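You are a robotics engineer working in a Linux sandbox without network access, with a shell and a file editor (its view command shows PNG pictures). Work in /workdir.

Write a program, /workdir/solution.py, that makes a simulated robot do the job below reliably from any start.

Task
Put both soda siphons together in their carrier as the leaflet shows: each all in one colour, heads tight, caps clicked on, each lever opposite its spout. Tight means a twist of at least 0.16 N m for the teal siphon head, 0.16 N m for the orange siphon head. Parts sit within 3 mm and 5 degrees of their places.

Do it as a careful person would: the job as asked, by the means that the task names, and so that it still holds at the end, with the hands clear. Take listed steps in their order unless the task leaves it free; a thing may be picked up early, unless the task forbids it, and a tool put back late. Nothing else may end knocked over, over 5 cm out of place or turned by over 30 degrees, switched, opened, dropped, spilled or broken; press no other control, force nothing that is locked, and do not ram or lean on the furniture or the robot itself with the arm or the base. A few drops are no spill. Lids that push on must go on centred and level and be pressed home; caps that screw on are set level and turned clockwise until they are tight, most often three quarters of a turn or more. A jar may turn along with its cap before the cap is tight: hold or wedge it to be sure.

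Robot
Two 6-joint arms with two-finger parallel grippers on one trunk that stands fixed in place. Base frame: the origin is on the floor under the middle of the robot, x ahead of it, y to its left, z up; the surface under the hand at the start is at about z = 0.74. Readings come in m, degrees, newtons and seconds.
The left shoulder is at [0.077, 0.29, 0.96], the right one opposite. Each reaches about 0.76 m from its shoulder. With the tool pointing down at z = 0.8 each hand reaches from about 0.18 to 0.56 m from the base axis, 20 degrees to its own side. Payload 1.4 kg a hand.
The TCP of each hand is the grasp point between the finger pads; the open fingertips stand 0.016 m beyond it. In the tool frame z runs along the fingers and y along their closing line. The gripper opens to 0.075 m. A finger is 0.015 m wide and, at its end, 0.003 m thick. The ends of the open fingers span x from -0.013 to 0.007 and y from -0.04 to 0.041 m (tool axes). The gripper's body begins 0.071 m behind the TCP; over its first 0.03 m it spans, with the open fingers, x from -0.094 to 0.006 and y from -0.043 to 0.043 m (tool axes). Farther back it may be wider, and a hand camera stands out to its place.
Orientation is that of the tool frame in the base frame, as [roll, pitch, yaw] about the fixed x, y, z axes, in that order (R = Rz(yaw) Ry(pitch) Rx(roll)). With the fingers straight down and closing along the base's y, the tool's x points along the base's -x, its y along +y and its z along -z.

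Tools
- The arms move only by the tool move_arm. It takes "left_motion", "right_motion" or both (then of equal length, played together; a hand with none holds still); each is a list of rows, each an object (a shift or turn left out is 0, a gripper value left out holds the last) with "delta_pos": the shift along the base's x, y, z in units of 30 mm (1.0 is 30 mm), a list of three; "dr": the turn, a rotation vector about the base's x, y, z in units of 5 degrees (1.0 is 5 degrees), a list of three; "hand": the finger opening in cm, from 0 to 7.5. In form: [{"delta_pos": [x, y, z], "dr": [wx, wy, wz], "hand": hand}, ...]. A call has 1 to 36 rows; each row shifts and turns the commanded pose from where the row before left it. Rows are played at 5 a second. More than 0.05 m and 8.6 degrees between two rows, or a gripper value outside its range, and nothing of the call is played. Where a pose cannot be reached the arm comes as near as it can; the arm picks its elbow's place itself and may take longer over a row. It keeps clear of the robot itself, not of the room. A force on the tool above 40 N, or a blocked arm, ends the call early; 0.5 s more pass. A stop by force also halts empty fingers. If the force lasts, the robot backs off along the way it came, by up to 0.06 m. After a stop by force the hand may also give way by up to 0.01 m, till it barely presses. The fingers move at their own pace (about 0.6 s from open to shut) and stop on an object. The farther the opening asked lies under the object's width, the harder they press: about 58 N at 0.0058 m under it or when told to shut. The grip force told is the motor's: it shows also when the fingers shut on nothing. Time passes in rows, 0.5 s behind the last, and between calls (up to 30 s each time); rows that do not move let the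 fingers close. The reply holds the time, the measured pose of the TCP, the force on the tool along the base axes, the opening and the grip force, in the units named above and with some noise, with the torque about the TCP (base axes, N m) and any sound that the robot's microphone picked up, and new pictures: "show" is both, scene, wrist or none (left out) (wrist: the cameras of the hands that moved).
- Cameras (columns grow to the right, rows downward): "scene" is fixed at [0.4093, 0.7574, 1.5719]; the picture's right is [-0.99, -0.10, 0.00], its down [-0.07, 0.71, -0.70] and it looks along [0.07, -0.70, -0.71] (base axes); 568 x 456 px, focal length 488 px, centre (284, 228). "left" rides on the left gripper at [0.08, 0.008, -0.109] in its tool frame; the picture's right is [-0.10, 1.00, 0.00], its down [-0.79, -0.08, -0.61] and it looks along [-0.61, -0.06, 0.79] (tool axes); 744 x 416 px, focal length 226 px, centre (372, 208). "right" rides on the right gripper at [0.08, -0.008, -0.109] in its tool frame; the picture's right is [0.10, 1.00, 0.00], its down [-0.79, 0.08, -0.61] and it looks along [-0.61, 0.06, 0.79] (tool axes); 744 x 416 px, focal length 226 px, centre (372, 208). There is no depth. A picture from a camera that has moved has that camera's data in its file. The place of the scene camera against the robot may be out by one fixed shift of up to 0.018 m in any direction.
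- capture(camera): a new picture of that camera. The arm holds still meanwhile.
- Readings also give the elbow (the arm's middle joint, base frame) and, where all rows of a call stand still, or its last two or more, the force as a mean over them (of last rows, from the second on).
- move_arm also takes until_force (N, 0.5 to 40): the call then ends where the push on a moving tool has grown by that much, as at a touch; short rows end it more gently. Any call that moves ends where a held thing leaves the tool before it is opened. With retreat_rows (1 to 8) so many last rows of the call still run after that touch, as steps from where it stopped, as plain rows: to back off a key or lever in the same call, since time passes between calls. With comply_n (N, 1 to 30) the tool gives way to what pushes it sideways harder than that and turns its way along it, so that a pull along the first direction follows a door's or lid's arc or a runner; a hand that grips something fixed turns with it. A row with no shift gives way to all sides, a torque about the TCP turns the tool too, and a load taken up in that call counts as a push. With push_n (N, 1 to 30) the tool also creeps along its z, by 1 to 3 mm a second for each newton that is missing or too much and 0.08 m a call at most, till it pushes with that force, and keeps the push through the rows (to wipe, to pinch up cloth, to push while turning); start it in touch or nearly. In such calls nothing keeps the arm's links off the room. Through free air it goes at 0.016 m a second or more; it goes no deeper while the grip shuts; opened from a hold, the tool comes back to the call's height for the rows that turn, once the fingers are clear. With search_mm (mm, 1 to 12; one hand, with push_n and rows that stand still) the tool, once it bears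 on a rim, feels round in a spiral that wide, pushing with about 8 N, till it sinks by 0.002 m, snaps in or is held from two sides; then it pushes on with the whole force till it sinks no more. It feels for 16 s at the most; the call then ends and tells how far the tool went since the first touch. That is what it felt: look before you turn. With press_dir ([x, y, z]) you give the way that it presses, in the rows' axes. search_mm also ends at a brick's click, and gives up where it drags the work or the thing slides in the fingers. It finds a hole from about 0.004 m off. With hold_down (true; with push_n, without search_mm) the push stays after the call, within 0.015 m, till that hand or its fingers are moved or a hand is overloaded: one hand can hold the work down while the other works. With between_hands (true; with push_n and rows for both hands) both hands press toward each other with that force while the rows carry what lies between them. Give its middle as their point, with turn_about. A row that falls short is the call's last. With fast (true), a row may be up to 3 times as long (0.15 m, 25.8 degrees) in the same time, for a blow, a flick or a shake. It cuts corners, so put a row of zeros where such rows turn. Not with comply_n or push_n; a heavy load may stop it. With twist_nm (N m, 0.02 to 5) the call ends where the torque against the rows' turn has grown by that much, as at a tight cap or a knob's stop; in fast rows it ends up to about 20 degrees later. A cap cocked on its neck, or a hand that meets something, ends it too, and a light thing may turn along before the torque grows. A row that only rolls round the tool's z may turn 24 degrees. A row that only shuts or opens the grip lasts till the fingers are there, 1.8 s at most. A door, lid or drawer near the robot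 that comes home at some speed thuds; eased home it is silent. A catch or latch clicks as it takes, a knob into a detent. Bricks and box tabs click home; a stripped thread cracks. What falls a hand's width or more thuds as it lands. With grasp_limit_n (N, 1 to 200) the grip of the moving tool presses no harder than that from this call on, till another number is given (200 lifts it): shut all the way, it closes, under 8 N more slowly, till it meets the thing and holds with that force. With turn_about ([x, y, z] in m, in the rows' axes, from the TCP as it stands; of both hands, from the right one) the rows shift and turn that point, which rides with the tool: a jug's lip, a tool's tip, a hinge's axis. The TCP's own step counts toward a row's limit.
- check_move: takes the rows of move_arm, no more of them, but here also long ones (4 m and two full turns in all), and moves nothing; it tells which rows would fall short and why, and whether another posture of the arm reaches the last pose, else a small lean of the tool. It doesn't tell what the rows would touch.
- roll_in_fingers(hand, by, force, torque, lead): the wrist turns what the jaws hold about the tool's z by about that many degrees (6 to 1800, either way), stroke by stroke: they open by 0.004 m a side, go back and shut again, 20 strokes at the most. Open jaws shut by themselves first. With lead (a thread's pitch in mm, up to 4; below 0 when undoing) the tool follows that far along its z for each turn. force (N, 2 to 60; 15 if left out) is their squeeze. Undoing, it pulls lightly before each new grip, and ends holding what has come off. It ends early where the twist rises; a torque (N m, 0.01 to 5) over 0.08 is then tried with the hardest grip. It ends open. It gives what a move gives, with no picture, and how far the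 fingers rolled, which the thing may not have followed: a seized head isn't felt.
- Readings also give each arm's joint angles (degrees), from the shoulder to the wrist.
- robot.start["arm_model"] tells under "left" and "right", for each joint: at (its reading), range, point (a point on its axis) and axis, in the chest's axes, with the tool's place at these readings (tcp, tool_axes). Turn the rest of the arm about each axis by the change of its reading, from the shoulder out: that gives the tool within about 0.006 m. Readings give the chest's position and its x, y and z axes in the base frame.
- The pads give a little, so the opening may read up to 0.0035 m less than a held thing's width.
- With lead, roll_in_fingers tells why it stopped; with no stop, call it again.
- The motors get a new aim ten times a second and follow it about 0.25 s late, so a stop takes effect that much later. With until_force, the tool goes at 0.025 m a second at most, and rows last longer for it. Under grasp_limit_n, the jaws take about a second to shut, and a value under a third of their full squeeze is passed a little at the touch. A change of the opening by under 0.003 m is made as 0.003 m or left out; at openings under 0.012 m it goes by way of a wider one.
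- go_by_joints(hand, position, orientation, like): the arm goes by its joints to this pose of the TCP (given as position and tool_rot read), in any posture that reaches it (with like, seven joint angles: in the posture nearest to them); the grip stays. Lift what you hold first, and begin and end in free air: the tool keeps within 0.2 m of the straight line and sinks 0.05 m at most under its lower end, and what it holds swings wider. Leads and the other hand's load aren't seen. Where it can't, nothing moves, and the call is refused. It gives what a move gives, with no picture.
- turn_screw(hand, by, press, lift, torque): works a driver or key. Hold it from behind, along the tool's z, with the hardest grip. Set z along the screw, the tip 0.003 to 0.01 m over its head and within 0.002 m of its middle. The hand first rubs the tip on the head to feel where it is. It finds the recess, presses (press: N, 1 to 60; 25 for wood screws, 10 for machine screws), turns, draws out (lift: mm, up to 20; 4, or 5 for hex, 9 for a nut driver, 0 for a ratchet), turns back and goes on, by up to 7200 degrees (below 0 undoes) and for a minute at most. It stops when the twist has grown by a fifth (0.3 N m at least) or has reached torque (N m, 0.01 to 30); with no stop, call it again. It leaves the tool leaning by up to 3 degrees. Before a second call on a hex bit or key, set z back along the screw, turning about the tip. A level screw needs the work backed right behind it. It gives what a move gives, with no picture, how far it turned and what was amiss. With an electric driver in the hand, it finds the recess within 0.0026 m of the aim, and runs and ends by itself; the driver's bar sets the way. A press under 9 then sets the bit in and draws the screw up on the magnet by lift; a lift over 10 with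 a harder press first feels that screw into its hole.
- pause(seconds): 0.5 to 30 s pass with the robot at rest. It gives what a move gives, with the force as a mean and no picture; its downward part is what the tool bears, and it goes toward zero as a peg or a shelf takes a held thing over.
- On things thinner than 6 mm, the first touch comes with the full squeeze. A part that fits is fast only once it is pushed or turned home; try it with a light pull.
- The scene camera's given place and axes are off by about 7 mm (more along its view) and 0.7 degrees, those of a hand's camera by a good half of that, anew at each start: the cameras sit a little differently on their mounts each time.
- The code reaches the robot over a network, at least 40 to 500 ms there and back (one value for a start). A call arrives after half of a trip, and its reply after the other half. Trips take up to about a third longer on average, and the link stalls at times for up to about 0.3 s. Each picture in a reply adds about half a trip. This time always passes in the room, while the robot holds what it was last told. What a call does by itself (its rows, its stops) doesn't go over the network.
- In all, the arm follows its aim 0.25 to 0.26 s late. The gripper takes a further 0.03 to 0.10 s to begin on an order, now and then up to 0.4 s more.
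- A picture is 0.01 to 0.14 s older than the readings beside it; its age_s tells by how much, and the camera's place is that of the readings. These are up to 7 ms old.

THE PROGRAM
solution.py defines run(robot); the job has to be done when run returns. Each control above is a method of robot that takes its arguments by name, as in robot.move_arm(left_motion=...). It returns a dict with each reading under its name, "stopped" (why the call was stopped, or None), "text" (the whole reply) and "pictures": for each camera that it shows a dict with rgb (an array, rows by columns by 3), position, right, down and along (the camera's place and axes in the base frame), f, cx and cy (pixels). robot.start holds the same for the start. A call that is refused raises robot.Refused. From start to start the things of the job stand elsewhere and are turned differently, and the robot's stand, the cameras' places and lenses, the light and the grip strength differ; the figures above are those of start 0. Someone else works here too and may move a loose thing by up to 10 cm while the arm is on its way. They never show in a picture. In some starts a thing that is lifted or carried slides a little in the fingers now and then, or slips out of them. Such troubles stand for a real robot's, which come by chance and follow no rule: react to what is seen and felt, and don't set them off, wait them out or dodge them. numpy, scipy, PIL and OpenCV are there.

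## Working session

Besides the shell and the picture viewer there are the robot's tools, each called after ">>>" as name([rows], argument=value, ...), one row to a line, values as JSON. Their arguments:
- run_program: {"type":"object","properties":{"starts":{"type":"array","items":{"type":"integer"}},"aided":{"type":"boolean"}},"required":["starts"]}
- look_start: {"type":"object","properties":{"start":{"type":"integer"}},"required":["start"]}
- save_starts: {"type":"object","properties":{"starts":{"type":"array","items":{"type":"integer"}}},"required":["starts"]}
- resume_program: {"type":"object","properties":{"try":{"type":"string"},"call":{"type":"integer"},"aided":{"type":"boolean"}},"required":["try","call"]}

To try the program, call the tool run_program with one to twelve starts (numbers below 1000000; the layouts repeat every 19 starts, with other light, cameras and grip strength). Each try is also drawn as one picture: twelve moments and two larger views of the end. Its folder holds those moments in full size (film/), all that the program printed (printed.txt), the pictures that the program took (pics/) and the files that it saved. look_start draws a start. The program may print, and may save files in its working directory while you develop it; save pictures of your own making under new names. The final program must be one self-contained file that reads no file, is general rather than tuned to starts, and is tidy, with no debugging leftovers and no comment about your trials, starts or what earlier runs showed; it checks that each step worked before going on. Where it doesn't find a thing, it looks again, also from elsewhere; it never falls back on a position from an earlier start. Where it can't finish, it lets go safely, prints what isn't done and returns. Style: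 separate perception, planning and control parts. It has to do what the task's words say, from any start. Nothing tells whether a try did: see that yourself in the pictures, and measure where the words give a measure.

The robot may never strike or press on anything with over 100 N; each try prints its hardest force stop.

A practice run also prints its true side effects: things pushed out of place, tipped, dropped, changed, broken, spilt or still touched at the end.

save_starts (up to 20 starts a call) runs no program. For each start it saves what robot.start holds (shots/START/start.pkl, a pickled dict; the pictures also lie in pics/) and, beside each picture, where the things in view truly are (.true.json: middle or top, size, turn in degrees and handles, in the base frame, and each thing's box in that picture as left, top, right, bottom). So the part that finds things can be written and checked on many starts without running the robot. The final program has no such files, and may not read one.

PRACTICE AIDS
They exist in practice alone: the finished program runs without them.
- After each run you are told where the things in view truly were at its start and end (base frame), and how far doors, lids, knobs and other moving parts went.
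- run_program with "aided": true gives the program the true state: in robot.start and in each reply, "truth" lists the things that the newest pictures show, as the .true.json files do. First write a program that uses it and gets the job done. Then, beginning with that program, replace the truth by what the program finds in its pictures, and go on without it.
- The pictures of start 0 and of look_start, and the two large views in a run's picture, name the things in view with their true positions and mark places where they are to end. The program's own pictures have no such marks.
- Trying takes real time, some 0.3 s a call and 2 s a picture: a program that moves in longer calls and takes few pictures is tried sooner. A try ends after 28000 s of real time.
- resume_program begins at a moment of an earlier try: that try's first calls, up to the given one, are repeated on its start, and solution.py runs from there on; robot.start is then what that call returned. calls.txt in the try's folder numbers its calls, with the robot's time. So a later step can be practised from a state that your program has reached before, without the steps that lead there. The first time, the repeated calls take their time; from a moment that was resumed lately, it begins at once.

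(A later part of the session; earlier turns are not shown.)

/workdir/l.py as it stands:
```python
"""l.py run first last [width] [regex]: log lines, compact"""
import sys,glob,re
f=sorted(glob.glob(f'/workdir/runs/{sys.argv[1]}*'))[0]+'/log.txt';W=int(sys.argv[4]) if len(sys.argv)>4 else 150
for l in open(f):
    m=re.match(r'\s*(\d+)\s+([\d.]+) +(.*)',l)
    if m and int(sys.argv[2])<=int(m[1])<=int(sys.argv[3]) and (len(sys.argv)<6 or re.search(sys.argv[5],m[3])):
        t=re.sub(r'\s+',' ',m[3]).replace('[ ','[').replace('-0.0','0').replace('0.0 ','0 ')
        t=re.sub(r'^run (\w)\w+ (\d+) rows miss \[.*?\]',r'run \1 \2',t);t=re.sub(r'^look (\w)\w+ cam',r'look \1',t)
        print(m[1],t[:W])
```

```bash
cd /workdir && for d in runs/034_*; do echo == $d; grep -n -i "setback\|confirm" $d/log.txt | cut -c1-220 | head -50; done | head -330
```

```text
== runs/034_start192
115:  62  123.8   confirm 
120:  64  123.8   confirmed True [ 0.5 -0.2  1.0 -0.3 -0.1 -0.0] [([0.552, -0.018, 0.829], 0, 14.0, 0.752)]
169: 117  205.7   confirm 
174: 119  205.7   confirmed True [ 0.0  0.9  0.4 -0.1  0.1  0.0] [([0.551, -0.142, 0.829], 0, 124.0, 0.752)]
215: 161  277.2   confirm 
220: 163  277.2   confirmed True [-0.2  0.3  0.0 -0.5  0.2  0.0] [([0.552, -0.017, 0.908], 0, -149.0, 0.9)]
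260: 198  330.0   confirm 
265: 200  330.0   confirmed True [ 0.0 -0.1 -0.5 -0.3  0.1  0.0] [([0.551, -0.142, 0.908], 0, 132.0, 0.9)]
318: 247  405.4   confirm 
323: 249  405.4   confirmed True [ 0.2 -0.0 -0.5 -0.4  0.2  0.0] [([0.55, -0.018, 0.856], 0, -59.0, 0.785)]
378: 319  497.7   confirm 
383: 321  497.7   confirmed True [-0.0  0.1 -0.5 -0.2 -0.1 -0.0] [([0.551, -0.143, 0.856], 0, -76.0, 0.785)]
428: 373  578.2   confirm 
433: 375  578.2   confirmed True [-0.1  0.8  0.3  0.6  0.3 -0.0] [([0.548, -0.003, 0.934], 0, -178.0, 0.906)]
610: 593  992.3   confirm 
615: 595  992.3   confirmed True [-0.1  0.8 -0.2  0.0  0.5 -0.0] [([0.553, -0.127, 0.934], 0, 161.0, 0.906)]
805: 821 1416.3   confirm 
810: 823 1416.3   confirmed True [ 0.6  0.3 -0.6 -0.0  0.0  0.0] [([0.551, -0.016, 0.949], 0, -87.0, 0.933)]
854: 869 1477.5   confirm 
859: 871 1477.5   confirmed True [-0.1 -0.2 -0.9  0.1 -0.1  0.0] [([0.548, -0.142, 0.949], 0, -9.0, 0.933)]
919: 924 1565.9   confirm 
924: 926 1565.9   confirmed False [-0.8  6.1 -1.1  1.8  1.2 -0.3] [([0.564, -0.018, 0.957], 0, -93.0, 0.943)]
927: 927 1569.5   confirm 
934: 929 1575.0   confirmed True [-0.2 -0.0  0.2  0.1  0.2 -0.3] [([0.564, -0.018, 0.957], 0, -93.0, 0.943)]
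986: 976 1641.5   confirm 
991: 978 1641.5   confirmed False [ 1.4 -4.7 -0.1  1.4 -0.1 -0.6] [([0.563, -0.142, 0.957], 0, -89.0, 0.944)]
994: 979 1644.9   confirm 
1001: 981 1649.6   confirmed True [-0.2  0.1  0.1 -0.0 -0.1 -0.6] [([0.563, -0.142, 0.957], 0, -89.0, 0.944)]
== runs/034_start193
123:  63  115.7   confirm 
128:  65  115.7   confirmed True [-0.6  0.5  0.1 -0.1  0.4  0.0] [([0.6, 0.133, 0.829], 0, -24.0, 0.752)]
167:  99  165.8   confirm 
172: 101  165.8   confirmed True [ 0.1 -1.1  0.3  0.1  0.1 -0.0] [([0.601, 0.007, 0.829], 0, -118.0, 0.752)]
208: 134  213.7   confirm 
213: 136  213.7   confirmed True [ 0.1 -0.3 -0.3  0.1  0.1 -0.0] [([0.6, 0.132, 0.908], 0, -109.0, 0.9)]
252: 182  269.7   confirm 
257: 184  269.7   confirmed True [-0.3  0.0 -0.0 -0.2  0.1  0.0] [([0.6, 0.007, 0.908], 0, -59.0, 0.9)]
302: 224  328.3   confirm 
307: 226  328.3   confirmed True [ 0.2  0.1  0.2 -0.1 -0.2 -0.0] [([0.6, 0.132, 0.856], 0, -59.0, 0.785)]
350: 265  381.7   confirm 
355: 267  381.7   confirmed True [-0.0 -0.1 -0.9  0.0  0.0 -0.0] [([0.601, 0.007, 0.856], 0, -76.0, 0.785)]
419: 326  491.2   confirm 
424: 328  491.2   confirmed True [ 0.2  0.3 -0.0 -0.2 -0.5 -0.0] [([0.61, 0.145, 0.934], 0, 136.0, 0.906)]
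600: 534  859.9   confirm 
605: 536  859.9   confirmed True [-0.2 -0.0 -0.3 -1.0 -0.2 -0.0] [([0.612, 0.016, 0.934], 0, 122.0, 0.906)]
762: 706 1174.8   confirm 
767: 708 1174.8   confirmed True [ 0.3 -0.3 -0.1  0.2  0.5 -0.0] [([0.601, 0.133, 0.949], 0, 26.0, 0.933)]
811: 749 1226.7   confirm 
816: 751 1226.7   confirmed True [ 0.2  0.3 -0.1 -0.4  0.3  0.0] [([0.6, 0.01, 0.949], 0, 176.0, 0.933)]
870: 793 1290.0   confirm 
875: 795 1290.0   confirmed True [-0.0  0.0 -0.1 -0.0  0.0 -0.1] [([0.616, 0.134, 0.957], 0, -90.0, 0.943)]
955: 863 1402.3   confirm 
960: 865 1402.3   confirmed True [ 0.1  0.1 -0.3 -0.2  0.1  0.2] [([0.614, 0.009, 0.957], 0, -90.0, 0.943)]
== runs/034_start194
123:  68  136.0   confirm 
128:  70  136.0   confirmed True [-1.0  0.5  0.0  0.4  0.4 -0.0] [([0.549, 0.032, 0.829], 0, 153.0, 0.752)]
167: 109  196.1   confirm 
172: 111  196.1   confirmed True [-0.0 -0.1 -0.0 -0.1  0.1  0.0] [([0.55, -0.092, 0.829], 0, -118.0, 0.752)]
211: 147  249.4   confirm 
216: 149  249.4   confirmed True [-0.0 -0.2 -0.4  0.1  0.2 -0.0] [([0.549, 0.032, 0.908], 0, -91.0, 0.9)]
257: 186  307.6   confirm 
262: 188  307.6   confirmed True [-0.5  0.3  0.0 -0.2 -0.1 -0.0] [([0.549, -0.092, 0.908], 0, 169.0, 0.9)]
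313: 244  387.8   confirm 
318: 246  387.8   confirmed True [-0.1 -0.0 -0.0 -0.1  0.6  0.0] [([0.55, 0.031, 0.856], 0, -60.0, 0.785)]
361: 286  444.5   confirm 
366: 288  444.5   confirmed True [ 0.0 -0.2  0.1 -0.0 -0.2 -0.0] [([0.549, -0.092, 0.856], 0, -60.0, 0.785)]
403: 324  510.4   confirm 
408: 326  510.4   confirmed True [-0.6  0.9 -0.5  0.3  0.5 -0.0] [([0.548, 0.047, 0.934], 0, -179.0, 0.906)]
625: 558  947.8   confirm 
630: 560  947.8   confirmed True [ 0.4  0.4  0.4 -0.2  0.0  0.0] [([0.535, -0.085, 0.934], 0, -121.0, 0.906)]
801: 758 1321.0   confirm 
806: 760 1321.0   confirmed True [ 0.2 -0.4 -0.1  0.4  0.2 -0.0] [([0.551, 0.03, 0.949], 0, 155.0, 0.933)]
816: 769 1336.5     SETBACK the fingers missed the brass pin
871: 819 1401.1   confirm 
876: 821 1401.1   confirmed True [ 0.5  0.4 -1.4 -0.6  0.2  0.0] [([0.55, -0.091, 0.949], 0, -60.0, 0.933)]
943: 869 1476.7   confirm 
948: 871 1476.7   confirmed True [ 0.3 -0.2  0.2  0.1  0.2 -0.4] [([0.565, 0.029, 0.957], 0, -96.0, 0.943)]
1003: 911 1545.0   confirm 
1008: 913 1545.0   confirmed True [ 0.1 -0.4 -0.3  0.1 -0.0 -1.2] [([0.563, -0.091, 0.957], 0, -90.0, 0.943)]
== runs/034_start195
118:  60  142.6   confirm 
123:  62  142.6   confirmed True [ 0.8 -1.0  0.1 -0.1 -0.0 -0.0] [([0.602, 0.132, 0.829], 0, 126.0, 0.752)]
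164:  98  202.0   confirm 
169: 100  202.0   confirmed True [ 0.2  0.2  0.4 -0.0 -0.1 -0.0] [([0.601, 0.008, 0.829], 0, -140.0, 0.752)]
208: 138  250.4   confirm 
213: 140  250.4   confirmed True [-0.1  0.2 -0.6  0.2  0.1 -0.0] [([0.601, 0.132, 0.908], 0, -121.0, 0.9)]
258: 185  316.6   confirm 
263: 187  316.6   confirmed True [ 0.2 -0.1 -0.0  0.1  0.1 -0.0] [([0.602, 0.007, 0.908], 0, 100.0, 0.9)]
308: 228  375.6   confirm 
313: 230  375.6   confirmed False [ 0.4  6.3 -3.1  4.0  1.0 -0.0] [([0.601, 0.131, 0.856], 0, -63.0, 0.785)]
316: 231  378.3   confirm 
323: 233  382.6   confirmed True [-0.0  0.1 -0.3 -0.4  0.1  0.0] [([0.601, 0.131, 0.856], 0, -63.0, 0.785)]
357: 273  435.9     SETBACK the white tube doesn't go in
385: 307  469.8     SETBACK the white tube doesn't go in
440: 361  542.6   confirm 
445: 363  542.6   confirmed True [ 0.3 -0.0 -0.5  0.1  0.3 -0.0] [([0.602, 0.009, 0.856], 0, -75.0, 0.785)]
482: 402  601.3   confirm 
487: 404  601.3   confirmed True [ 1.4  0.9  0.2  0.9 -0.9  0.0] [([0.589, 0.142, 0.934], 0, -135.0, 0.906)]
631: 577  909.4   confirm 
636: 579  909.4   confirmed True [ 0.1  1.0 -0.4  0.3  0.7 -0.0] [([0.597, 0.022, 0.934], 0, -167.0, 0.906)]
825: 777 1260.8   confirm 
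830: 779 1260.8   confirmed True [ 0.0 -0.4 -0.8  0.3 -0.1  0.0] [([0.602, 0.133, 0.949], 0, -146.0, 0.933)]
861: 819 1312.1     SETBACK the brass pin has shifted in the fingers
896: 850 1344.2   confirm 
901: 852 1344.2   confirmed True [ 0.4  0.3 -2.4  0.3  0.2 -0.0] [([0.6, 0.009, 0.949], 0, -96.0, 0.933)]
1000: 952 1476.6   confirm 
1005: 954 1476.6   confirmed False [-1.6 -3.8 -1.5 -1.7  1.0  0.5] [([0.615, 0.133, 0.957], 0, -88.0, 0.943)]
1008: 955 1479.5   confirm 
1015: 957 1484.4   confirmed True [ 0.0  0.0  0.0 -0.0  0.0  0.5] [([0.615, 0.133, 0.957], 0, -88.0, 0.943)]
1106:1037 1596.2   confirm 
1111:1039 1596.2   confirmed True [-0.0 -0.0 -0.4 -0.2  0.3  0.5] [([0.614, 0.01, 0.957], 0, -87.0, 0.943)]
== runs/034_start198
121:  58  122.0   confirm 
126:  60  122.0   confirmed True [-0.1  0.6  0.5  0.2 -0.2  0.0] [([0.6, 0.232, 0.829], 0, -128.0, 0.752)]
166:  95  174.4   confirm 
171:  97  174.4   confirmed True [ 0.0  0.7  0.2  0.0 -0.1  0.0] [([0.599, 0.109, 0.829], 0, -141.0, 0.752)]
206: 133  225.3   confirm 
211: 135  225.3   confirmed True [-0.2 -0.0 -0.3  0.1  0.3 -0.0] [([0.599, 0.232, 0.908], 0, -76.0, 0.9)]
253: 173  284.4   confirm 
258: 175  284.4   confirmed True [-0.1  0.1 -0.2  0.4 -0.0  0.0] [([0.599, 0.109, 0.908], 0, -157.0, 0.9)]
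303: 213  342.1   confirm 
308: 215  342.1   confirmed True [-0.0  0.1 -0.2 -0.2  0.0  0.0] [([0.6, 0.233, 0.856], 0, -42.0, 0.785)]
357: 259  403.8   confirm 
362: 261  403.8   confirmed True [-0.0  0.0 -0.1 -0.2  0.1  0.0] [([0.6, 0.108, 0.856], 0, -60.0, 0.785)]
401: 296  458.6   confirm 
406: 298  458.6   confirmed True [-0.5  0.6 -0.0  0.3 -0.1  0.0] [([0.593, 0.244, 0.934], 0, -152.0, 0.906)]
595: 507  854.4   confirm 
600: 509  854.4   confirmed True [-0.1 -0.0 -0.1 -0.2  0.0  0.0] [([0.608, 0.12, 0.934], 0, 143.0, 0.906)]
834: 770 1307.9   confirm 
839: 772 1307.9   confirmed True [ 0.2  0.2 -0.2  0.0  0.2 -0.0] [([0.601, 0.234, 0.949], 0, -43.0, 0.933)]
884: 821 1377.1   confirm 
889: 823 1377.1   confirmed True [ 0.4 -0.2 -0.6 -0.0 -0.1 -0.0] [([0.6, 0.109, 0.949], 0, 150.0, 0.933)]
976: 889 1477.4   confirm 
981: 891 1477.4   confirmed False [-1.7 -3.5 -1.5  1.7 -0.4 -0.3] [([0.615, 0.233, 0.957], 0, -90.0, 0.943)]
984: 892 1480.7   confirm 
991: 894 1483.5   confirmed False [-2.7  3.0 -2.1 -0.0 -0.4 -0.3] [([0.615, 0.233, 0.957], 0, -90.0, 0.943)]
1010: 913 1520.3     SETBACK stopped in row 15 (left hand): the arm was blocked; the commanded pose is now the measured one
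1074: 944 1585.8     SETBACK the brass pin is nowhere to be seen
1135: 974 1651.7     SETBACK the teal bottle is nowhere to be seen
1196:1004 1712.0     SETBACK the teal bottle is nowhere to be seen
1257:1034 1776.2     SETBACK the teal bottle is nowhere to be seen
1312:1060 1829.7     SETBACK the teal bottle is nowhere to be seen
1370:1088 1890.6     SETBACK the teal bottle is nowhere to be seen
1437:1122 1957.6     SETBACK the teal bottle is nowhere to be seen
1444:1130 1972.7       SETBACK the left hand didn't get there
1451:1138 1983.2       SETBACK the left hand didn't get there
1458:1146 1993.7       SETBACK the left hand didn't get there
== runs/034_start200
118:  62  128.1   confirm 
123:  64  128.1   confirmed True [ 0.3  0.7  0.1 -0.1 -0.1 -0.0] [([0.601, -0.018, 0.829], 0, 63.0, 0.752)]
164: 100  195.3   confirm 
169: 102  195.3   confirmed True [ 0.8  0.4  0.2 -0.2 -0.0 -0.0] [([0.601, -0.142, 0.829], 0, -27.0, 0.752)]
180: 115  219.8     SETBACK stopped in row 8 (left hand): the held thing left the tool; the commanded pose is now the measured one
229: 154  271.1   confirm 
234: 156  271.1   confirmed True [-0.1  0.1 -0.2 -0.1  0.2  0.0] [([0.601, -0.018, 0.908], 0, -142.0, 0.9)]
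273: 194  370.5   confirm 
278: 196  370.5   confirmed True [-0.2 -0.1 -0.0  0.1  0.2 -0.0] [([0.601, -0.142, 0.908], 0, -104.0, 0.9)]
323: 234  436.7   confirm 
328: 236  436.7   confirmed True [-0.1 -0.2 -0.9  0.3 -0.3  0.0] [([0.602, -0.018, 0.856], 0, -59.0, 0.785)]
371: 271  492.2   confirm 
376: 273  492.2   confirmed True [ 0.1  0.1  0.1  0.3 -0.0  0.0] [([0.602, -0.142, 0.856], 0, -75.0, 0.785)]
434: 331  600.1   confirm 
439: 333  600.1   confirmed True [ 0.3  0.2  0.4 -0.2  0.2  0.0] [([0.584, -0.015, 0.934], 0, -105.0, 0.906)]
626: 534 1004.8   confirm 
631: 536 1004.8   confirmed True [-0.0  0.3  0.2 -0.2 -0.2 -0.0] [([0.604, -0.127, 0.934], 0, 170.0, 0.906)]
843: 761 1430.4   confirm 
848: 763 1430.4   confirmed True [ 0.2  0.0 -0.2 -0.2  0.3  0.0] [([0.6, -0.017, 0.949], 0, 42.0, 0.933)]
887: 798 1484.9   confirm 
892: 800 1484.9   confirmed True [ 0.8  0.3 -0.7  0.0 -0.1  0.0] [([0.6, -0.142, 0.949], 0, 59.0, 0.933)]
952: 850 1571.3   confirm 
957: 852 1571.3   confirmed False [-1.8  5.7 -0.4 -5.0 -1.5  0.0] [([0.613, -0.018, 0.957], 0, -91.0, 0.943)]
960: 853 1575.2   confirm 
967: 855 1581.4   confirmed True [-0.0 -0.1  0.1  0.0  0.1  0.0] [([0.613, -0.018, 0.957], 0, -91.0, 0.943)]
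1054: 928 1742.2   confirm 
1059: 930 1742.2   confirmed True [-0.0  0.1 -0.3 -0.1  0.0 -0.6] [([0.613, -0.144, 0.957], 0, -95.0, 0.943)]
== runs/034_start202
114:  61  170.6   confirm 
119:  63  170.6   confirmed True [-1.0 -0.7  0.2 -0.3  0.5  0.0] [([0.599, 0.132, 0.829], 0, -84.0, 0.752)]
160:  96  236.9   confirm 
165:  98  236.9   confirmed True [ 0.4  0.4  0.0 -0.4  0.2  0.0] [([0.601, 0.009, 0.829], 0, -47.0, 0.752)]
202: 132  306.4   confirm 
207: 134  306.4   confirmed True [-0.2 -0.2 -0.3  0.2 -0.0  0.0] [([0.599, 0.132, 0.908], 0, -65.0, 0.9)]
243: 169  372.4   confirm 
248: 171  372.4   confirmed True [ 0.3  0.3  0.1  0.0 -0.1  0.0] [([0.602, 0.009, 0.908], 0, 86.0, 0.9)]
299: 220  460.0   confirm 
304: 222  460.0   confirmed True [-0.0 -0.1 -0.6 -0.2  0.2  0.0] [([0.599, 0.133, 0.856], 0, -73.0, 0.785)]
351: 277  552.4   confirm 
356: 279  552.4   confirmed True [-0.0  0.0  0.2  0.1 -0.2  0.0] [([0.602, 0.007, 0.856], 0, -90.0, 0.785)]
401: 331  644.4   confirm 
406: 333  644.4   confirmed True [-0.1  0.6  0.4  0.1  0.1 -0.0] [([0.599, 0.147, 0.934], 0, 177.0, 0.906)]
620: 669 1306.0   confirm 
625: 671 1306.0   confirmed True [-1.2 -1.2  0.4  1.1 -0.2  0.0] [([0.611, 0.016, 0.934], 0, 125.0, 0.906)]
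813: 889 1787.8   confirm 
818: 891 1787.8   confirmed True [ 0.3 -0.3  0.0  0.3  0.5 -0.0] [([0.601, 0.133, 0.949], 0, -5.0, 0.933)]
861: 935 1863.2   confirm 
866: 937 1863.2   confirmed True [ 0.1  0.2 -0.6 -0.1  0.1  0.0] [([0.599, 0.009, 0.949], 0, 45.0, 0.933)]
945:1007 1996.8   confirm 
950:1009 1996.8   confirmed True [-0.1 -0.0  0.0 -0.1 -0.1 -0.3] [([0.615, 0.134, 0.957], 0, -89.0, 0.943)]
1042:1082 2182.7   confirm 
1047:1084 2182.7   confirmed True [-0.4  0.1 -0.3 -0.0  0.1  0.1] [([0.613, 0.009, 0.957], 0, -90.0, 0.943)]
== runs/034_start203
117:  61  123.6   confirm 
122:  63  123.6   confirmed True [ 0.7  0.3  0.7 -0.0  0.4  0.0] [([0.602, 0.031, 0.829], 0, 47.0, 0.752)]
163: 104  184.9   confirm 
168: 106  184.9   confirmed True [ 1.1 -0.7  0.5 -0.1 -0.2 -0.0] [([0.601, -0.093, 0.829], 0, 128.0, 0.752)]
268: 210  345.4   confirm 
273: 212  345.4   confirmed True [-0.1 -0.1 -0.6  0.0  0.4 -0.0] [([0.601, 0.031, 0.908], 0, 174.0, 0.9)]
314: 248  411.7   confirm 
319: 250  411.7   confirmed True [-0.4  0.0 -0.0  0.1  0.0 -0.0] [([0.601, -0.093, 0.908], 0, 144.0, 0.9)]
364: 290  477.6   confirm 
369: 292  477.6   confirmed True [-0.1 -0.1 -0.2  0.2 -0.4  0.0] [([0.603, 0.03, 0.856], 0, -75.0, 0.785)]
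416: 337  543.6   confirm 
421: 339  543.6   confirmed True [-0.0  0.1 -0.7  0.2  0.1 -0.0] [([0.602, -0.093, 0.856], 0, -75.0, 0.785)]
462: 378  613.2   confirm 
467: 380  613.2   confirmed True [-0.1  0.8 -0.1  0.9  0.6 -0.0] [([0.598, 0.046, 0.934], 0, -177.0, 0.906)]
647: 608 1092.3   confirm 
652: 610 1092.3   confirmed True [-0.2  0.8 -0.2 -0.2 -0.0 -0.0] [([0.606, -0.08, 0.934], 0, 150.0, 0.906)]
804: 778 1431.2   confirm 
809: 780 1431.2   confirmed True [ 0.0 -0.3 -0.2  0.5  0.1 -0.0] [([0.602, 0.033, 0.949], 0, 71.0, 0.933)]
854: 828 1507.0   confirm 
859: 830 1507.0   confirmed False [ 0.5  3.7 -2.2 13.6 -3.4  0.4] [([0.599, -0.091, 0.949], 0, 144.0, 0.933)]
862: 831 1510.5   confirm 
869: 833 1513.5   confirmed True [-0.1  0.0 -0.2  0.0 -0.1  0.0] [([0.599, -0.091, 0.949], 0, 144.0, 0.933)]
935: 889 1600.1   confirm 
940: 891 1600.1   confirmed False [-1.6  5.4 -0.5 -3.7 -0.5  0.7] [([0.613, 0.032, 0.957], 0, -90.0, 0.943)]
944: 893 1605.5   confirm 
951: 895 1609.3   confirmed True [-0.1  0.1  0.5  0.0 -0.1  0.7] [([0.613, 0.032, 0.957], 0, -90.0, 0.943)]
1036: 972 1734.7   confirm 
1041: 974 1734.7   confirmed True [ 0.2 -0.1 -0.1  0.1 -0.0 -0.4] [([0.613, -0.091, 0.957], 0, -90.0, 0.943)]
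== runs/034_start204
125:  68  124.9   confirm 
130:  70  124.9   confirmed True [-0.8 -1.3  1.0 -0.6  0.2  0.0] [([0.601, -0.068, 0.829], 0, -174.0, 0.752)]
174: 116  186.1   confirm 
179: 118  186.1   confirmed True [ 0.7  0.2  0.4 -0.3 -0.3 -0.0] [([0.601, -0.192, 0.829], 0, 151.0, 0.752)]
216: 153  243.6   confirm 
221: 155  243.6   confirmed True [-0.1  0.1 -0.2  0.2  0.2 -0.0] [([0.6, -0.068, 0.908], 0, -26.0, 0.9)]
258: 197  303.9   confirm 
263: 199  303.9   confirmed True [-0.1 -0.1 -0.3  0.1  0.2 -0.0] [([0.6, -0.192, 0.908], 0, -47.0, 0.9)]
312: 245  372.1   confirm 
317: 247  372.1   confirmed True [ 0.1  0.1 -1.0  0.1  0.3 -0.0] [([0.601, -0.07, 0.856], 0, -47.0, 0.785)]
353: 288  420.1     SETBACK the white tube doesn't go in
392: 322  460.7   confirm 
397: 324  460.7   confirmed True [-0.0  0.0  0.1 -0.4 -0.1 -0.0] [([0.602, -0.191, 0.856], 0, -60.0, 0.785)]
453: 382  559.0   confirm 
458: 384  559.0   confirmed True [ 0.4  0.1 -0.8 -0.0  0.3  0.0] [([0.583, -0.064, 0.934], 0, -104.0, 0.906)]
611: 569  893.8   confirm 
616: 571  893.8   confirmed False [ 1.1  1.3  2.1 -3.3  3.6  0.1] [([0.605, -0.176, 0.934], 0, 165.0, 0.906)]
619: 572  896.6   confirm 
626: 574  899.8   confirmed True [ 0.2 -0.1 -0.1 -0.4 -0.1 -0.0] [([0.605, -0.176, 0.934], 0, 165.0, 0.906)]
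809: 783 1251.1   confirm 
814: 785 1251.1   confirmed True [ 0.5  0.7 -0.9 -0.0 -0.1 -0.0] [([0.599, -0.066, 0.949], 0, 133.0, 0.933)]
853: 825 1304.3   confirm 
858: 827 1304.3   confirmed False [ 2.3  4.0 -2.2 11.1 -1.5  0.1] [([0.6, -0.191, 0.949], 0, -74.0, 0.933)]
861: 828 1307.1   confirm 
868: 830 1309.8   confirmed True [-0.0 -0.1 -0.1  0.0 -0.1  0.0] [([0.6, -0.191, 0.949], 0, -74.0, 0.933)]
928: 881 1384.4   confirm 
933: 883 1384.4   confirmed True [-0.1  0.1  0.3  0.0  0.0  0.3] [([0.613, -0.067, 0.957], 0, -90.0, 0.943)]
963: 916 1428.5       SETBACK the fingers missed the orange cap
996: 929 1445.4     SETBACK no hand can get at the orange cap
1019: 939 1457.9     SETBACK no hand can get at the orange cap
1042: 949 1469.1     SETBACK no hand can get at the orange cap
1065: 959 1481.0     SETBACK no hand can get at the orange cap
1096: 981 1533.8       SETBACK the fingers missed the orange cap
1129: 994 1554.6     SETBACK no hand can get at the orange cap
1153:1005 1567.8     SETBACK no hand can get at the orange cap
== runs/034_start206
122:  69  127.2   confirm 
127:  71  127.2   confirmed True [-0.5 -0.4  0.1 -0.1  0.1  0.0] [([0.599, 0.082, 0.829], 0, 138.0, 0.752)]
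170: 115  188.6   confirm 
175: 117  188.6   confirmed True [ 1.3 -0.0  0.1 -0.1 -0.0 -0.0] [([0.601, -0.043, 0.829], 0, 41.0, 0.752)]
214: 158  244.7   confirm 
219: 160  244.7   confirmed True [-0.4 -0.1 -0.2  0.1  0.1 -0.0] [([0.598, 0.082, 0.908], 0, -76.0, 0.9)]
257: 195  303.1   confirm 
262: 197  303.1   confirmed True [ 0.3  0.0 -0.1 -0.1  0.1  0.0] [([0.602, -0.043, 0.908], 0, -48.0, 0.9)]
309: 238  363.7   confirm 
314: 240  363.7   confirmed True [-0.1 -0.1  0.1 -0.0  0.0  0.0] [([0.599, 0.082, 0.856], 0, -45.0, 0.785)]
361: 287  426.1   confirm 
366: 289  426.1   confirmed True [ 0.2  0.1 -0.8 -0.0  0.2  0.0] [([0.602, -0.043, 0.856], 0, -45.0, 0.785)]
377: 303  449.7     SETBACK stopped in row 7 (right hand): the held thing left the tool; the commanded pose is now the measured one
454: 365  552.5   confirm 
459: 367  552.5   confirmed True [ 0.0  0.1 -0.0 -0.2 -0.1 -0.0] [([0.61, 0.093, 0.934], 0, 132.0, 0.906)]
642: 566  908.4   confirm 
647: 568  908.4   confirmed True [ 0.9  1.9 -0.2  0.5  0.8 -0.0] [([0.598, -0.026, 0.934], 0, -179.0, 0.906)]
824: 767 1261.5   confirm 
829: 769 1261.5   confirmed True [ 0.0 -0.1 -0.2  0.3  0.1 -0.0] [([0.6, 0.084, 0.949], 0, 163.0, 0.933)]
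872: 806 1312.3   confirm 
877: 808 1312.3   confirmed True [-0.3  0.4 -1.2 -0.3 -0.4 -0.0] [([0.599, -0.04, 0.949], 0, 49.0, 0.933)]
964: 877 1424.3   confirm 
969: 879 1424.3   confirmed True [ 0.1 -0.1 -0.2 -0.1 -0.1  0.3] [([0.614, 0.083, 0.957], 0, -91.0, 0.943)]
1052: 948 1572.6   confirm 
1057: 950 1572.6   confirmed True [-0.1 -0.0 -0.2 -0.0 -0.1 -0.2] [([0.614, -0.041, 0.957], 0, -90.0, 0.943)]
== runs/034_start207
118:  63  148.9   confirm 
123:  65  148.9   confirmed True [ 0.3 -0.3  0.2 -0.1 -0.0 -0.0] [([0.501, -0.019, 0.829], 0, -156.0, 0.752)]
163:  99  218.6   confirm 
168: 101  218.6   confirmed True [-0.9  0.1  0.3  0.1  0.1 -0.0] [([0.499, -0.142, 0.829], 0, -14.0, 0.752)]
211: 145  307.0   confirm 
216: 147  307.0   confirmed True [ 0.5  0.0  0.0 -0.4  0.1  0.0] [([0.502, -0.019, 0.908], 0, 118.0, 0.9)]
251: 181  373.8   confirm 
256: 183  373.8   confirmed True [ 0.0  0.8 -0.8 -0.4  0.1  0.0] [([0.499, -0.141, 0.907], 0, 111.0, 0.9)]
305: 232  475.0   confirm 
310: 234  475.0   confirmed True [ 0.1 -0.1 -0.8  0.0  0.1 -0.0] [([0.502, -0.019, 0.856], 0, -76.0, 0.785)]
354: 278  559.4   confirm 
359: 280  559.4   confirmed True [ 0.0 -0.0 -0.3  0.4 -0.1  0.0] [([0.5, -0.141, 0.856], 0, -73.0, 0.785)]
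407: 327  655.2   confirm 
412: 329  655.2   confirmed True [-0.1 -0.1 -0.0 -0.4  0.4  0.0] [([0.5, -0.002, 0.934], 0, -177.0, 0.906)]
571: 509 1079.0   confirm 
576: 511 1079.0   confirmed True [-0.4  0.5 -0.3 -0.2  0.2  0.0] [([0.499, -0.127, 0.934], 0, 179.0, 0.906)]
724: 686 1477.2   confirm 
729: 688 1477.2   confirmed True [ 0.3 -0.3 -0.6  0.3  0.0 -0.0] [([0.5, -0.017, 0.949], 0, -61.0, 0.933)]
774: 725 1551.1   confirm 
779: 727 1551.1   confirmed True [ 0.0 -0.2 -0.9  0.2 -0.1  0.0] [([0.5, -0.141, 0.949], 0, -101.0, 0.933)]
833: 772 1642.1   confirm 
838: 774 1642.1   confirmed True [-0.0  0.0 -0.1 -0.0  0.0  0.3] [([0.513, -0.018, 0.957], 0, -89.0, 0.943)]
897: 818 1725.6   confirm 
902: 820 1725.6   confirmed True [-0.1  0.0 -0.2  0.0 -0.1  0.1] [([0.514, -0.141, 0.957], 0, -92.0, 0.943)]
== runs/034_start208
146: 105  180.1   confirm 
151: 107  180.1   confirmed True [-0.0 -0.4 -0.1 -0.3  0.6  0.0] [([0.601, -0.069, 0.829], 0, -141.0, 0.752)]
192: 142  236.4   confirm 
197: 144  236.4   confirmed True [ 0.0  0.2  0.7 -0.2 -0.3 -0.0] [([0.599, -0.192, 0.829], 0, 34.0, 0.752)]
246: 197  306.7   confirm 
251: 199  306.7   confirmed True [-0.2 -0.0  0.1 -0.1 -0.1 -0.0] [([0.601, -0.069, 0.908], 0, 137.0, 0.9)]
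302: 229  350.4     SETBACK no hand can get at the red seal
317: 233  364.8     SETBACK no hand can get at the red seal
362: 270  439.4     SETBACK the fingers missed the red seal
448: 429  627.1   confirm 
453: 431  627.1   confirmed True [-0.2  0.2 -0.0  0.1  0.1 -0.0] [([0.598, -0.192, 0.908], 0, -157.0, 0.9)]
502: 478  694.6   confirm 
```

```bash
cd /workdir && python3 l.py 034_start192 912 930 260; echo; python3 l.py 034_start198 876 916 260; echo; python3 l.py 034_start195 222 234 260
```

```text
917 look r 0.8mm 0.06deg tbottle:131/98 obottle:168/99 thead:250/98 ohead:266/95 tcap:152/99 bpin:30/99
918 look l 0.1mm 0.01deg wcarrier:62/99 tbottle:65/99 obottle:43/99 bstand:116/99 thead:190/97 ohead:35/99 tcap:79/99 ocap:32/99
918 RESPUN teal head 0.3 now -92.4 True [('bottle', 100.0, 0.752), ('head', -92.0, 0.897), ('cap', -93.0, 0.948)]
918 RESPUN teal cap 0 now -92.6 False [('bottle', 100.0, 0.752), ('head', -92.0, 0.897), ('cap', -93.0, 0.948)]
918 OFFSET [0.5 0.2 4.3 0.2 0.3 -0.2] +- [0.2 0.2 0.1 0.3 0.4 0.1]
918 entered [0.5 0.2 4.3 0.2 0.3 -0.2]
918 push_home 
919 fingers (0, 50) 32.3
920 TEXT ['heard: snap']
922 look r 0.6mm 0.12deg wcarrier:34/99 tbottle:160/98 obottle:178/99 thead:222/95 ohead:257/96 tcap:150/95 bpin:32/99
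922 home [1.9 0.1 0.2 -0.1 -1.0 -0.3]
923 fingers (0.0483,) 48.3
924 run r 5 [-0.3 -0.2 -1.3 0 0 0.0]
924 confirm 
924 shows_in teal cap in teal head
925 look r 1.0mm 0.17deg obottle:81/98^1.1 thead:233/95 ohead:277/97 tcap:130/99^1.2 bpin:93/97
926 look l 0.1mm 0.02deg wcarrier:63/99 tbottle:66/99^2.0 obottle:40/99 bstand:117/99 thead:211/97^1.7 ohead:58/99 tcap:95/99^5.6 ocap:28/99 bpin:46/98
926 shows True
926 confirmed False [-0.8 6.1 -1.1 1.8 1.2 -0.3] [([0.564, 018, 0.957], 0, -93.0, 0.943)]
926 STEP fit teal cap
926 recover 
927 confirm 
927 shows_in teal cap in teal head
927 watch right
928 run r 21 [1.3 -0.8 -3.5 -0.2 0.3 -0.1]
928 watching True from [-178.23 -40.23 46.7 ]
929 look r 0.5mm 0.05deg thead:100/99 tcap:166/99^1.5
929 shows True
929 confirmed True [-0.2 0 0.2 0.1 0.2 -0.3] [([0.564, 018, 0.957], 0, -93.0, 0.943)]
929 STEP fit orange cap
930 look s 0.2mm 0.01deg wcarrier:160/99 bstand:159/99
930 watch right

876 look r 0.2mm 0.01deg tbottle:93/99 thead:136/99 ohead:138/99 bpin:81/99
876 RESPUN teal head 0.2 now -89.3 True [('bottle', -65.0, 0.752), ('head', -90.0, 0.897), ('cap', -90.0, 0.957)]
876 RESPUN teal cap 0 now -89.7 False [('bottle', -65.0, 0.752), ('head', -90.0, 0.897), ('cap', -90.0, 0.957)]
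876 OFFSET [-0.4 -0.3 13.4 -0.3 0.1 -0.5] +- [0.4 0.2 0.2 0.3 0.5 0.1]
882 look l 0.1mm 0.06deg wcarrier:314/99 tbottle:107/99 obottle:149/99 bstand:150/99 thead:188/98 ohead:223/98 tcap:134/99 ocap:69/99 bpin:80/96
883 look r 0.1mm 0.01deg tbottle:93/99 thead:122/99 ohead:138/99 tcap:63/77 bpin:81/99
883 RESPUN teal head -0.2 now -89.4 True [('bottle', -65.0, 0.752), ('head', -90.0, 0.897), ('cap', -90.0, 0.947)]
883 RESPUN teal cap 0 now -89.7 False [('bottle', -65.0, 0.752), ('head', -90.0, 0.897), ('cap', -90.0, 0.947)]
883 OFFSET [0 -0.1 4.0 -0.3 -0.6 -0.3] +- [0.3 0.1 0.2 0.3 0.4 0.1]
883 entered [0 -0.1 4.0 -0.3 -0.6 -0.3]
883 push_home 
884 fingers (0, 50) 32.6
885 TEXT ['heard: snap']
887 look l 0.2mm 0.07deg wcarrier:307/99 tbottle:104/99 obottle:150/99 bstand:144/99 thead:185/97 ohead:216/98 tcap:82/98 ocap:82/99 bpin:82/96
887 home [-1.5 0.7 0 0 -0.6 -0.3]
888 fingers (0.0486,) 48.6
889 run l 5 [-0.2 0.5 -0.6 0 0.2 0.0]
889 confirm 
889 shows_in teal cap in teal head
890 look l 0.5mm 0.08deg wcarrier:157/99 tbottle:93/96 obottle:134/99 bstand:110/99 thead:170/97 ohead:211/98 tcap:188/97 ocap:51/99 bpin:74/99
891 look r 0.1mm 0.02deg tbottle:103/98 thead:119/98 ohead:138/99 tcap:68/99^4.3 bpin:81/97
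891 shows True
891 confirmed False [-1.7 -3.5 -1.5 1.7 -0.4 -0.3] [([0.615, 0.233, 0.957], 0, -90.0, 0.943)]
891 STEP fit teal cap
891 recover 
892 confirm 
892 shows_in teal cap in teal head
892 watch left
893 run l 8 [0.8 0.2 -2.5 0 0.4 0.1]
893 watching True from [-140.71 157.82 106.36]
894 look l 0.4mm 0.14deg wcarrier:158/99 tbottle:84/98 obottle:74/99 bstand:324/99^1.1 thead:147/99 ohead:120/99 tcap:75/99^4.3 ocap:42/97^1.3 bpin:40/96
894 shows True
894 confirmed False [-2.7 3.0 -2.1 0 -0.4 -0.3] [([0.615, 0.233, 0.957], 0, -90.0, 0.943)]
895 look s 0.0mm 0.01deg wcarrier:323/96 tbottle:56/99 obottle:42/99 bstand:146/99 thead:75/99 ohead:26/99 tcap:48/99^4.6
895 watch left
896 run l 8 [-0.3 0.1 -2.5 0.1 0.4 0.3]
896 watching True from [-166.76 35.33 84.98]
897 look l 0.2mm 0.06deg obottle:138/99 bstand:230/99 thead:49/96 ohead:200/99 tcap:232/98 ocap:45/99 bpin:62/99
897 RESPUN teal cap -0.2 now -90 True [('bottle', -65.0, 0.752), ('head', -90.0, 0.897), ('cap', -90.0, 0.943)]
897 take teal cap left lean 38 at [0.6 0.23 0.94] q [-6. 34. 69. 37. -6. -14.]
900 run l 12 [1.1 -0.9 -2.3 -0.1 -0.1 -0.1]
901 look l 0.2mm 0.05deg wcarrier:122/99 tbottle:86/95^1.3 obottle:141/99 bstand:93/99 thead:163/97^1.0 ohead:206/98 tcap:135/99^1.5 ocap:52/99 bpin:72/99
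901 trim 0 calls [0.1 1.8 1.7 0 0.1 0.2] -> [0.1 1.8 1.7 0 0.1 0.2] True
902 run l 5 [-0.6 -2.3 -4.4 0.1 0.3 -0.3]
903 look l 0.3mm 0.11deg wcarrier:304/99 tbottle:117/99 obottle:153/99 bstand:153/99 thead:173/99 ohead:213/97 tcap:193/97^1.1 ocap:81/99 bpin:81/97
904 trim 1 calls [-0.1 2.0 0 -0.2 -1.1 0.3] -> [-0.2 -0.2 0.5 -0.5 -1.2 0] True
905 fingers (0, 25) 32.8
906 run l 5 [-5.3 0.4 -13.1 0.3 2.5 0]
907 look l 0.5mm 0.15deg wcarrier:215/99^1.2 tbottle:161/96^21.9 obottle:120/99 bstand:170/99^1.1 ohead:200/99 tcap:143/95 ocap:50/99^1.1 bpin:69/99 MISSED:brass pin
907 set_down teal cap left lean 36 at [0.33 0. 0.74] q [-52. 27. 132. -20. 3. -1.]
911 TEXT ['stopped in row 15 (left hand): the arm was blocked; the commanded pose is now the measured one']
913 SETBACK stopped in row 15 (left hand): the arm was blocked; the commanded pose is now the measured one
913 STEP fit brass pin
913 recover 
914 search brass pin
914 shows_in brass pin in teal head
914 watch right
915 run r 13 [0.6 -0.6 -3.6 -0.1 0.3 -0.2]
915 watching True from [-193.28 -334.99 101.16]
916 look r 0.4mm 0.08deg ohead:122/99 bpin:51/99 MISSED:teal bottle MISSED:teal head
916 watch right

222 run l 5 [-0.4 0 -4.6 0.2 0.4 0.0]
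223 look l 0.3mm 0.10deg obottle:146/99 wtube:369/98 rseal:68/99 rseal:92/99
224 look r 0.1mm 0.02deg tbottle:177/99 wtube:238/99 rseal:51/99 rseal:146/99
224 OFFSET [0.8 0.5 103.4 0 -0.4 0] +- [0.3 0.3 0.2 0.2 0.2 0.2]
225 run l 16 [0.1 -0.3 1.1 0.2 -0.2 0.0]
226 look l 0.4mm 0.15deg wcarrier:201/99 tbottle:298/99 obottle:225/99 wtube:32/89 tcap:90/99 rseal:34/99 rseal:78/98
226 home [-0.7 -0.5 0.9 -0.2 0.1 0.0]
227 fingers (0.0325,) 32.5
228 run l 5 [0.3 0.4 -2.5 0.1 0.2 0.0]
228 confirm 
228 shows_in white tube in teal bottle
229 look l 0.7mm 0.18deg wcarrier:43/99 tbottle:249/99 obottle:247/99 wtube:71/99^2.6 tcap:101/99 rseal:45/99 rseal:84/99
230 look r 0.1mm 0.02deg tbottle:183/97 rseal:44/95 rseal:146/96
230 shows True
230 confirmed False [0.4 6.3 -3.1 4.0 1.0 0] [([0.601, 0.131, 0.856], 0, -63.0, 0.785)]
230 STEP fit white tube
230 recover 
231 confirm 
231 shows_in white tube in teal bottle
231 watch left
232 run l 14 [-1.3 0.4 -0.3 -0.2 0.3 0]
232 watching True from [-194.57 86.37 109.31]
233 look l 0.6mm 0.10deg wcarrier:170/99 tbottle:180/99 obottle:162/99 bstand:156/99 wtube:44/99^1.9 wtube:193/99 ohead:189/98 tcap:82/99 rseal:32/98 rseal:52/99 bpin:54/98
233 shows True
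233 confirmed True [0 0.1 -0.3 -0.4 0.1 0.0] [([0.601, 0.131, 0.856], 0, -63.0, 0.785)]
233 STEP fit white tube
233 take white tube left lean 60 at [0.49 -0.17 0.75] q [-50. 46. 79. -8. 6. 2.]
```

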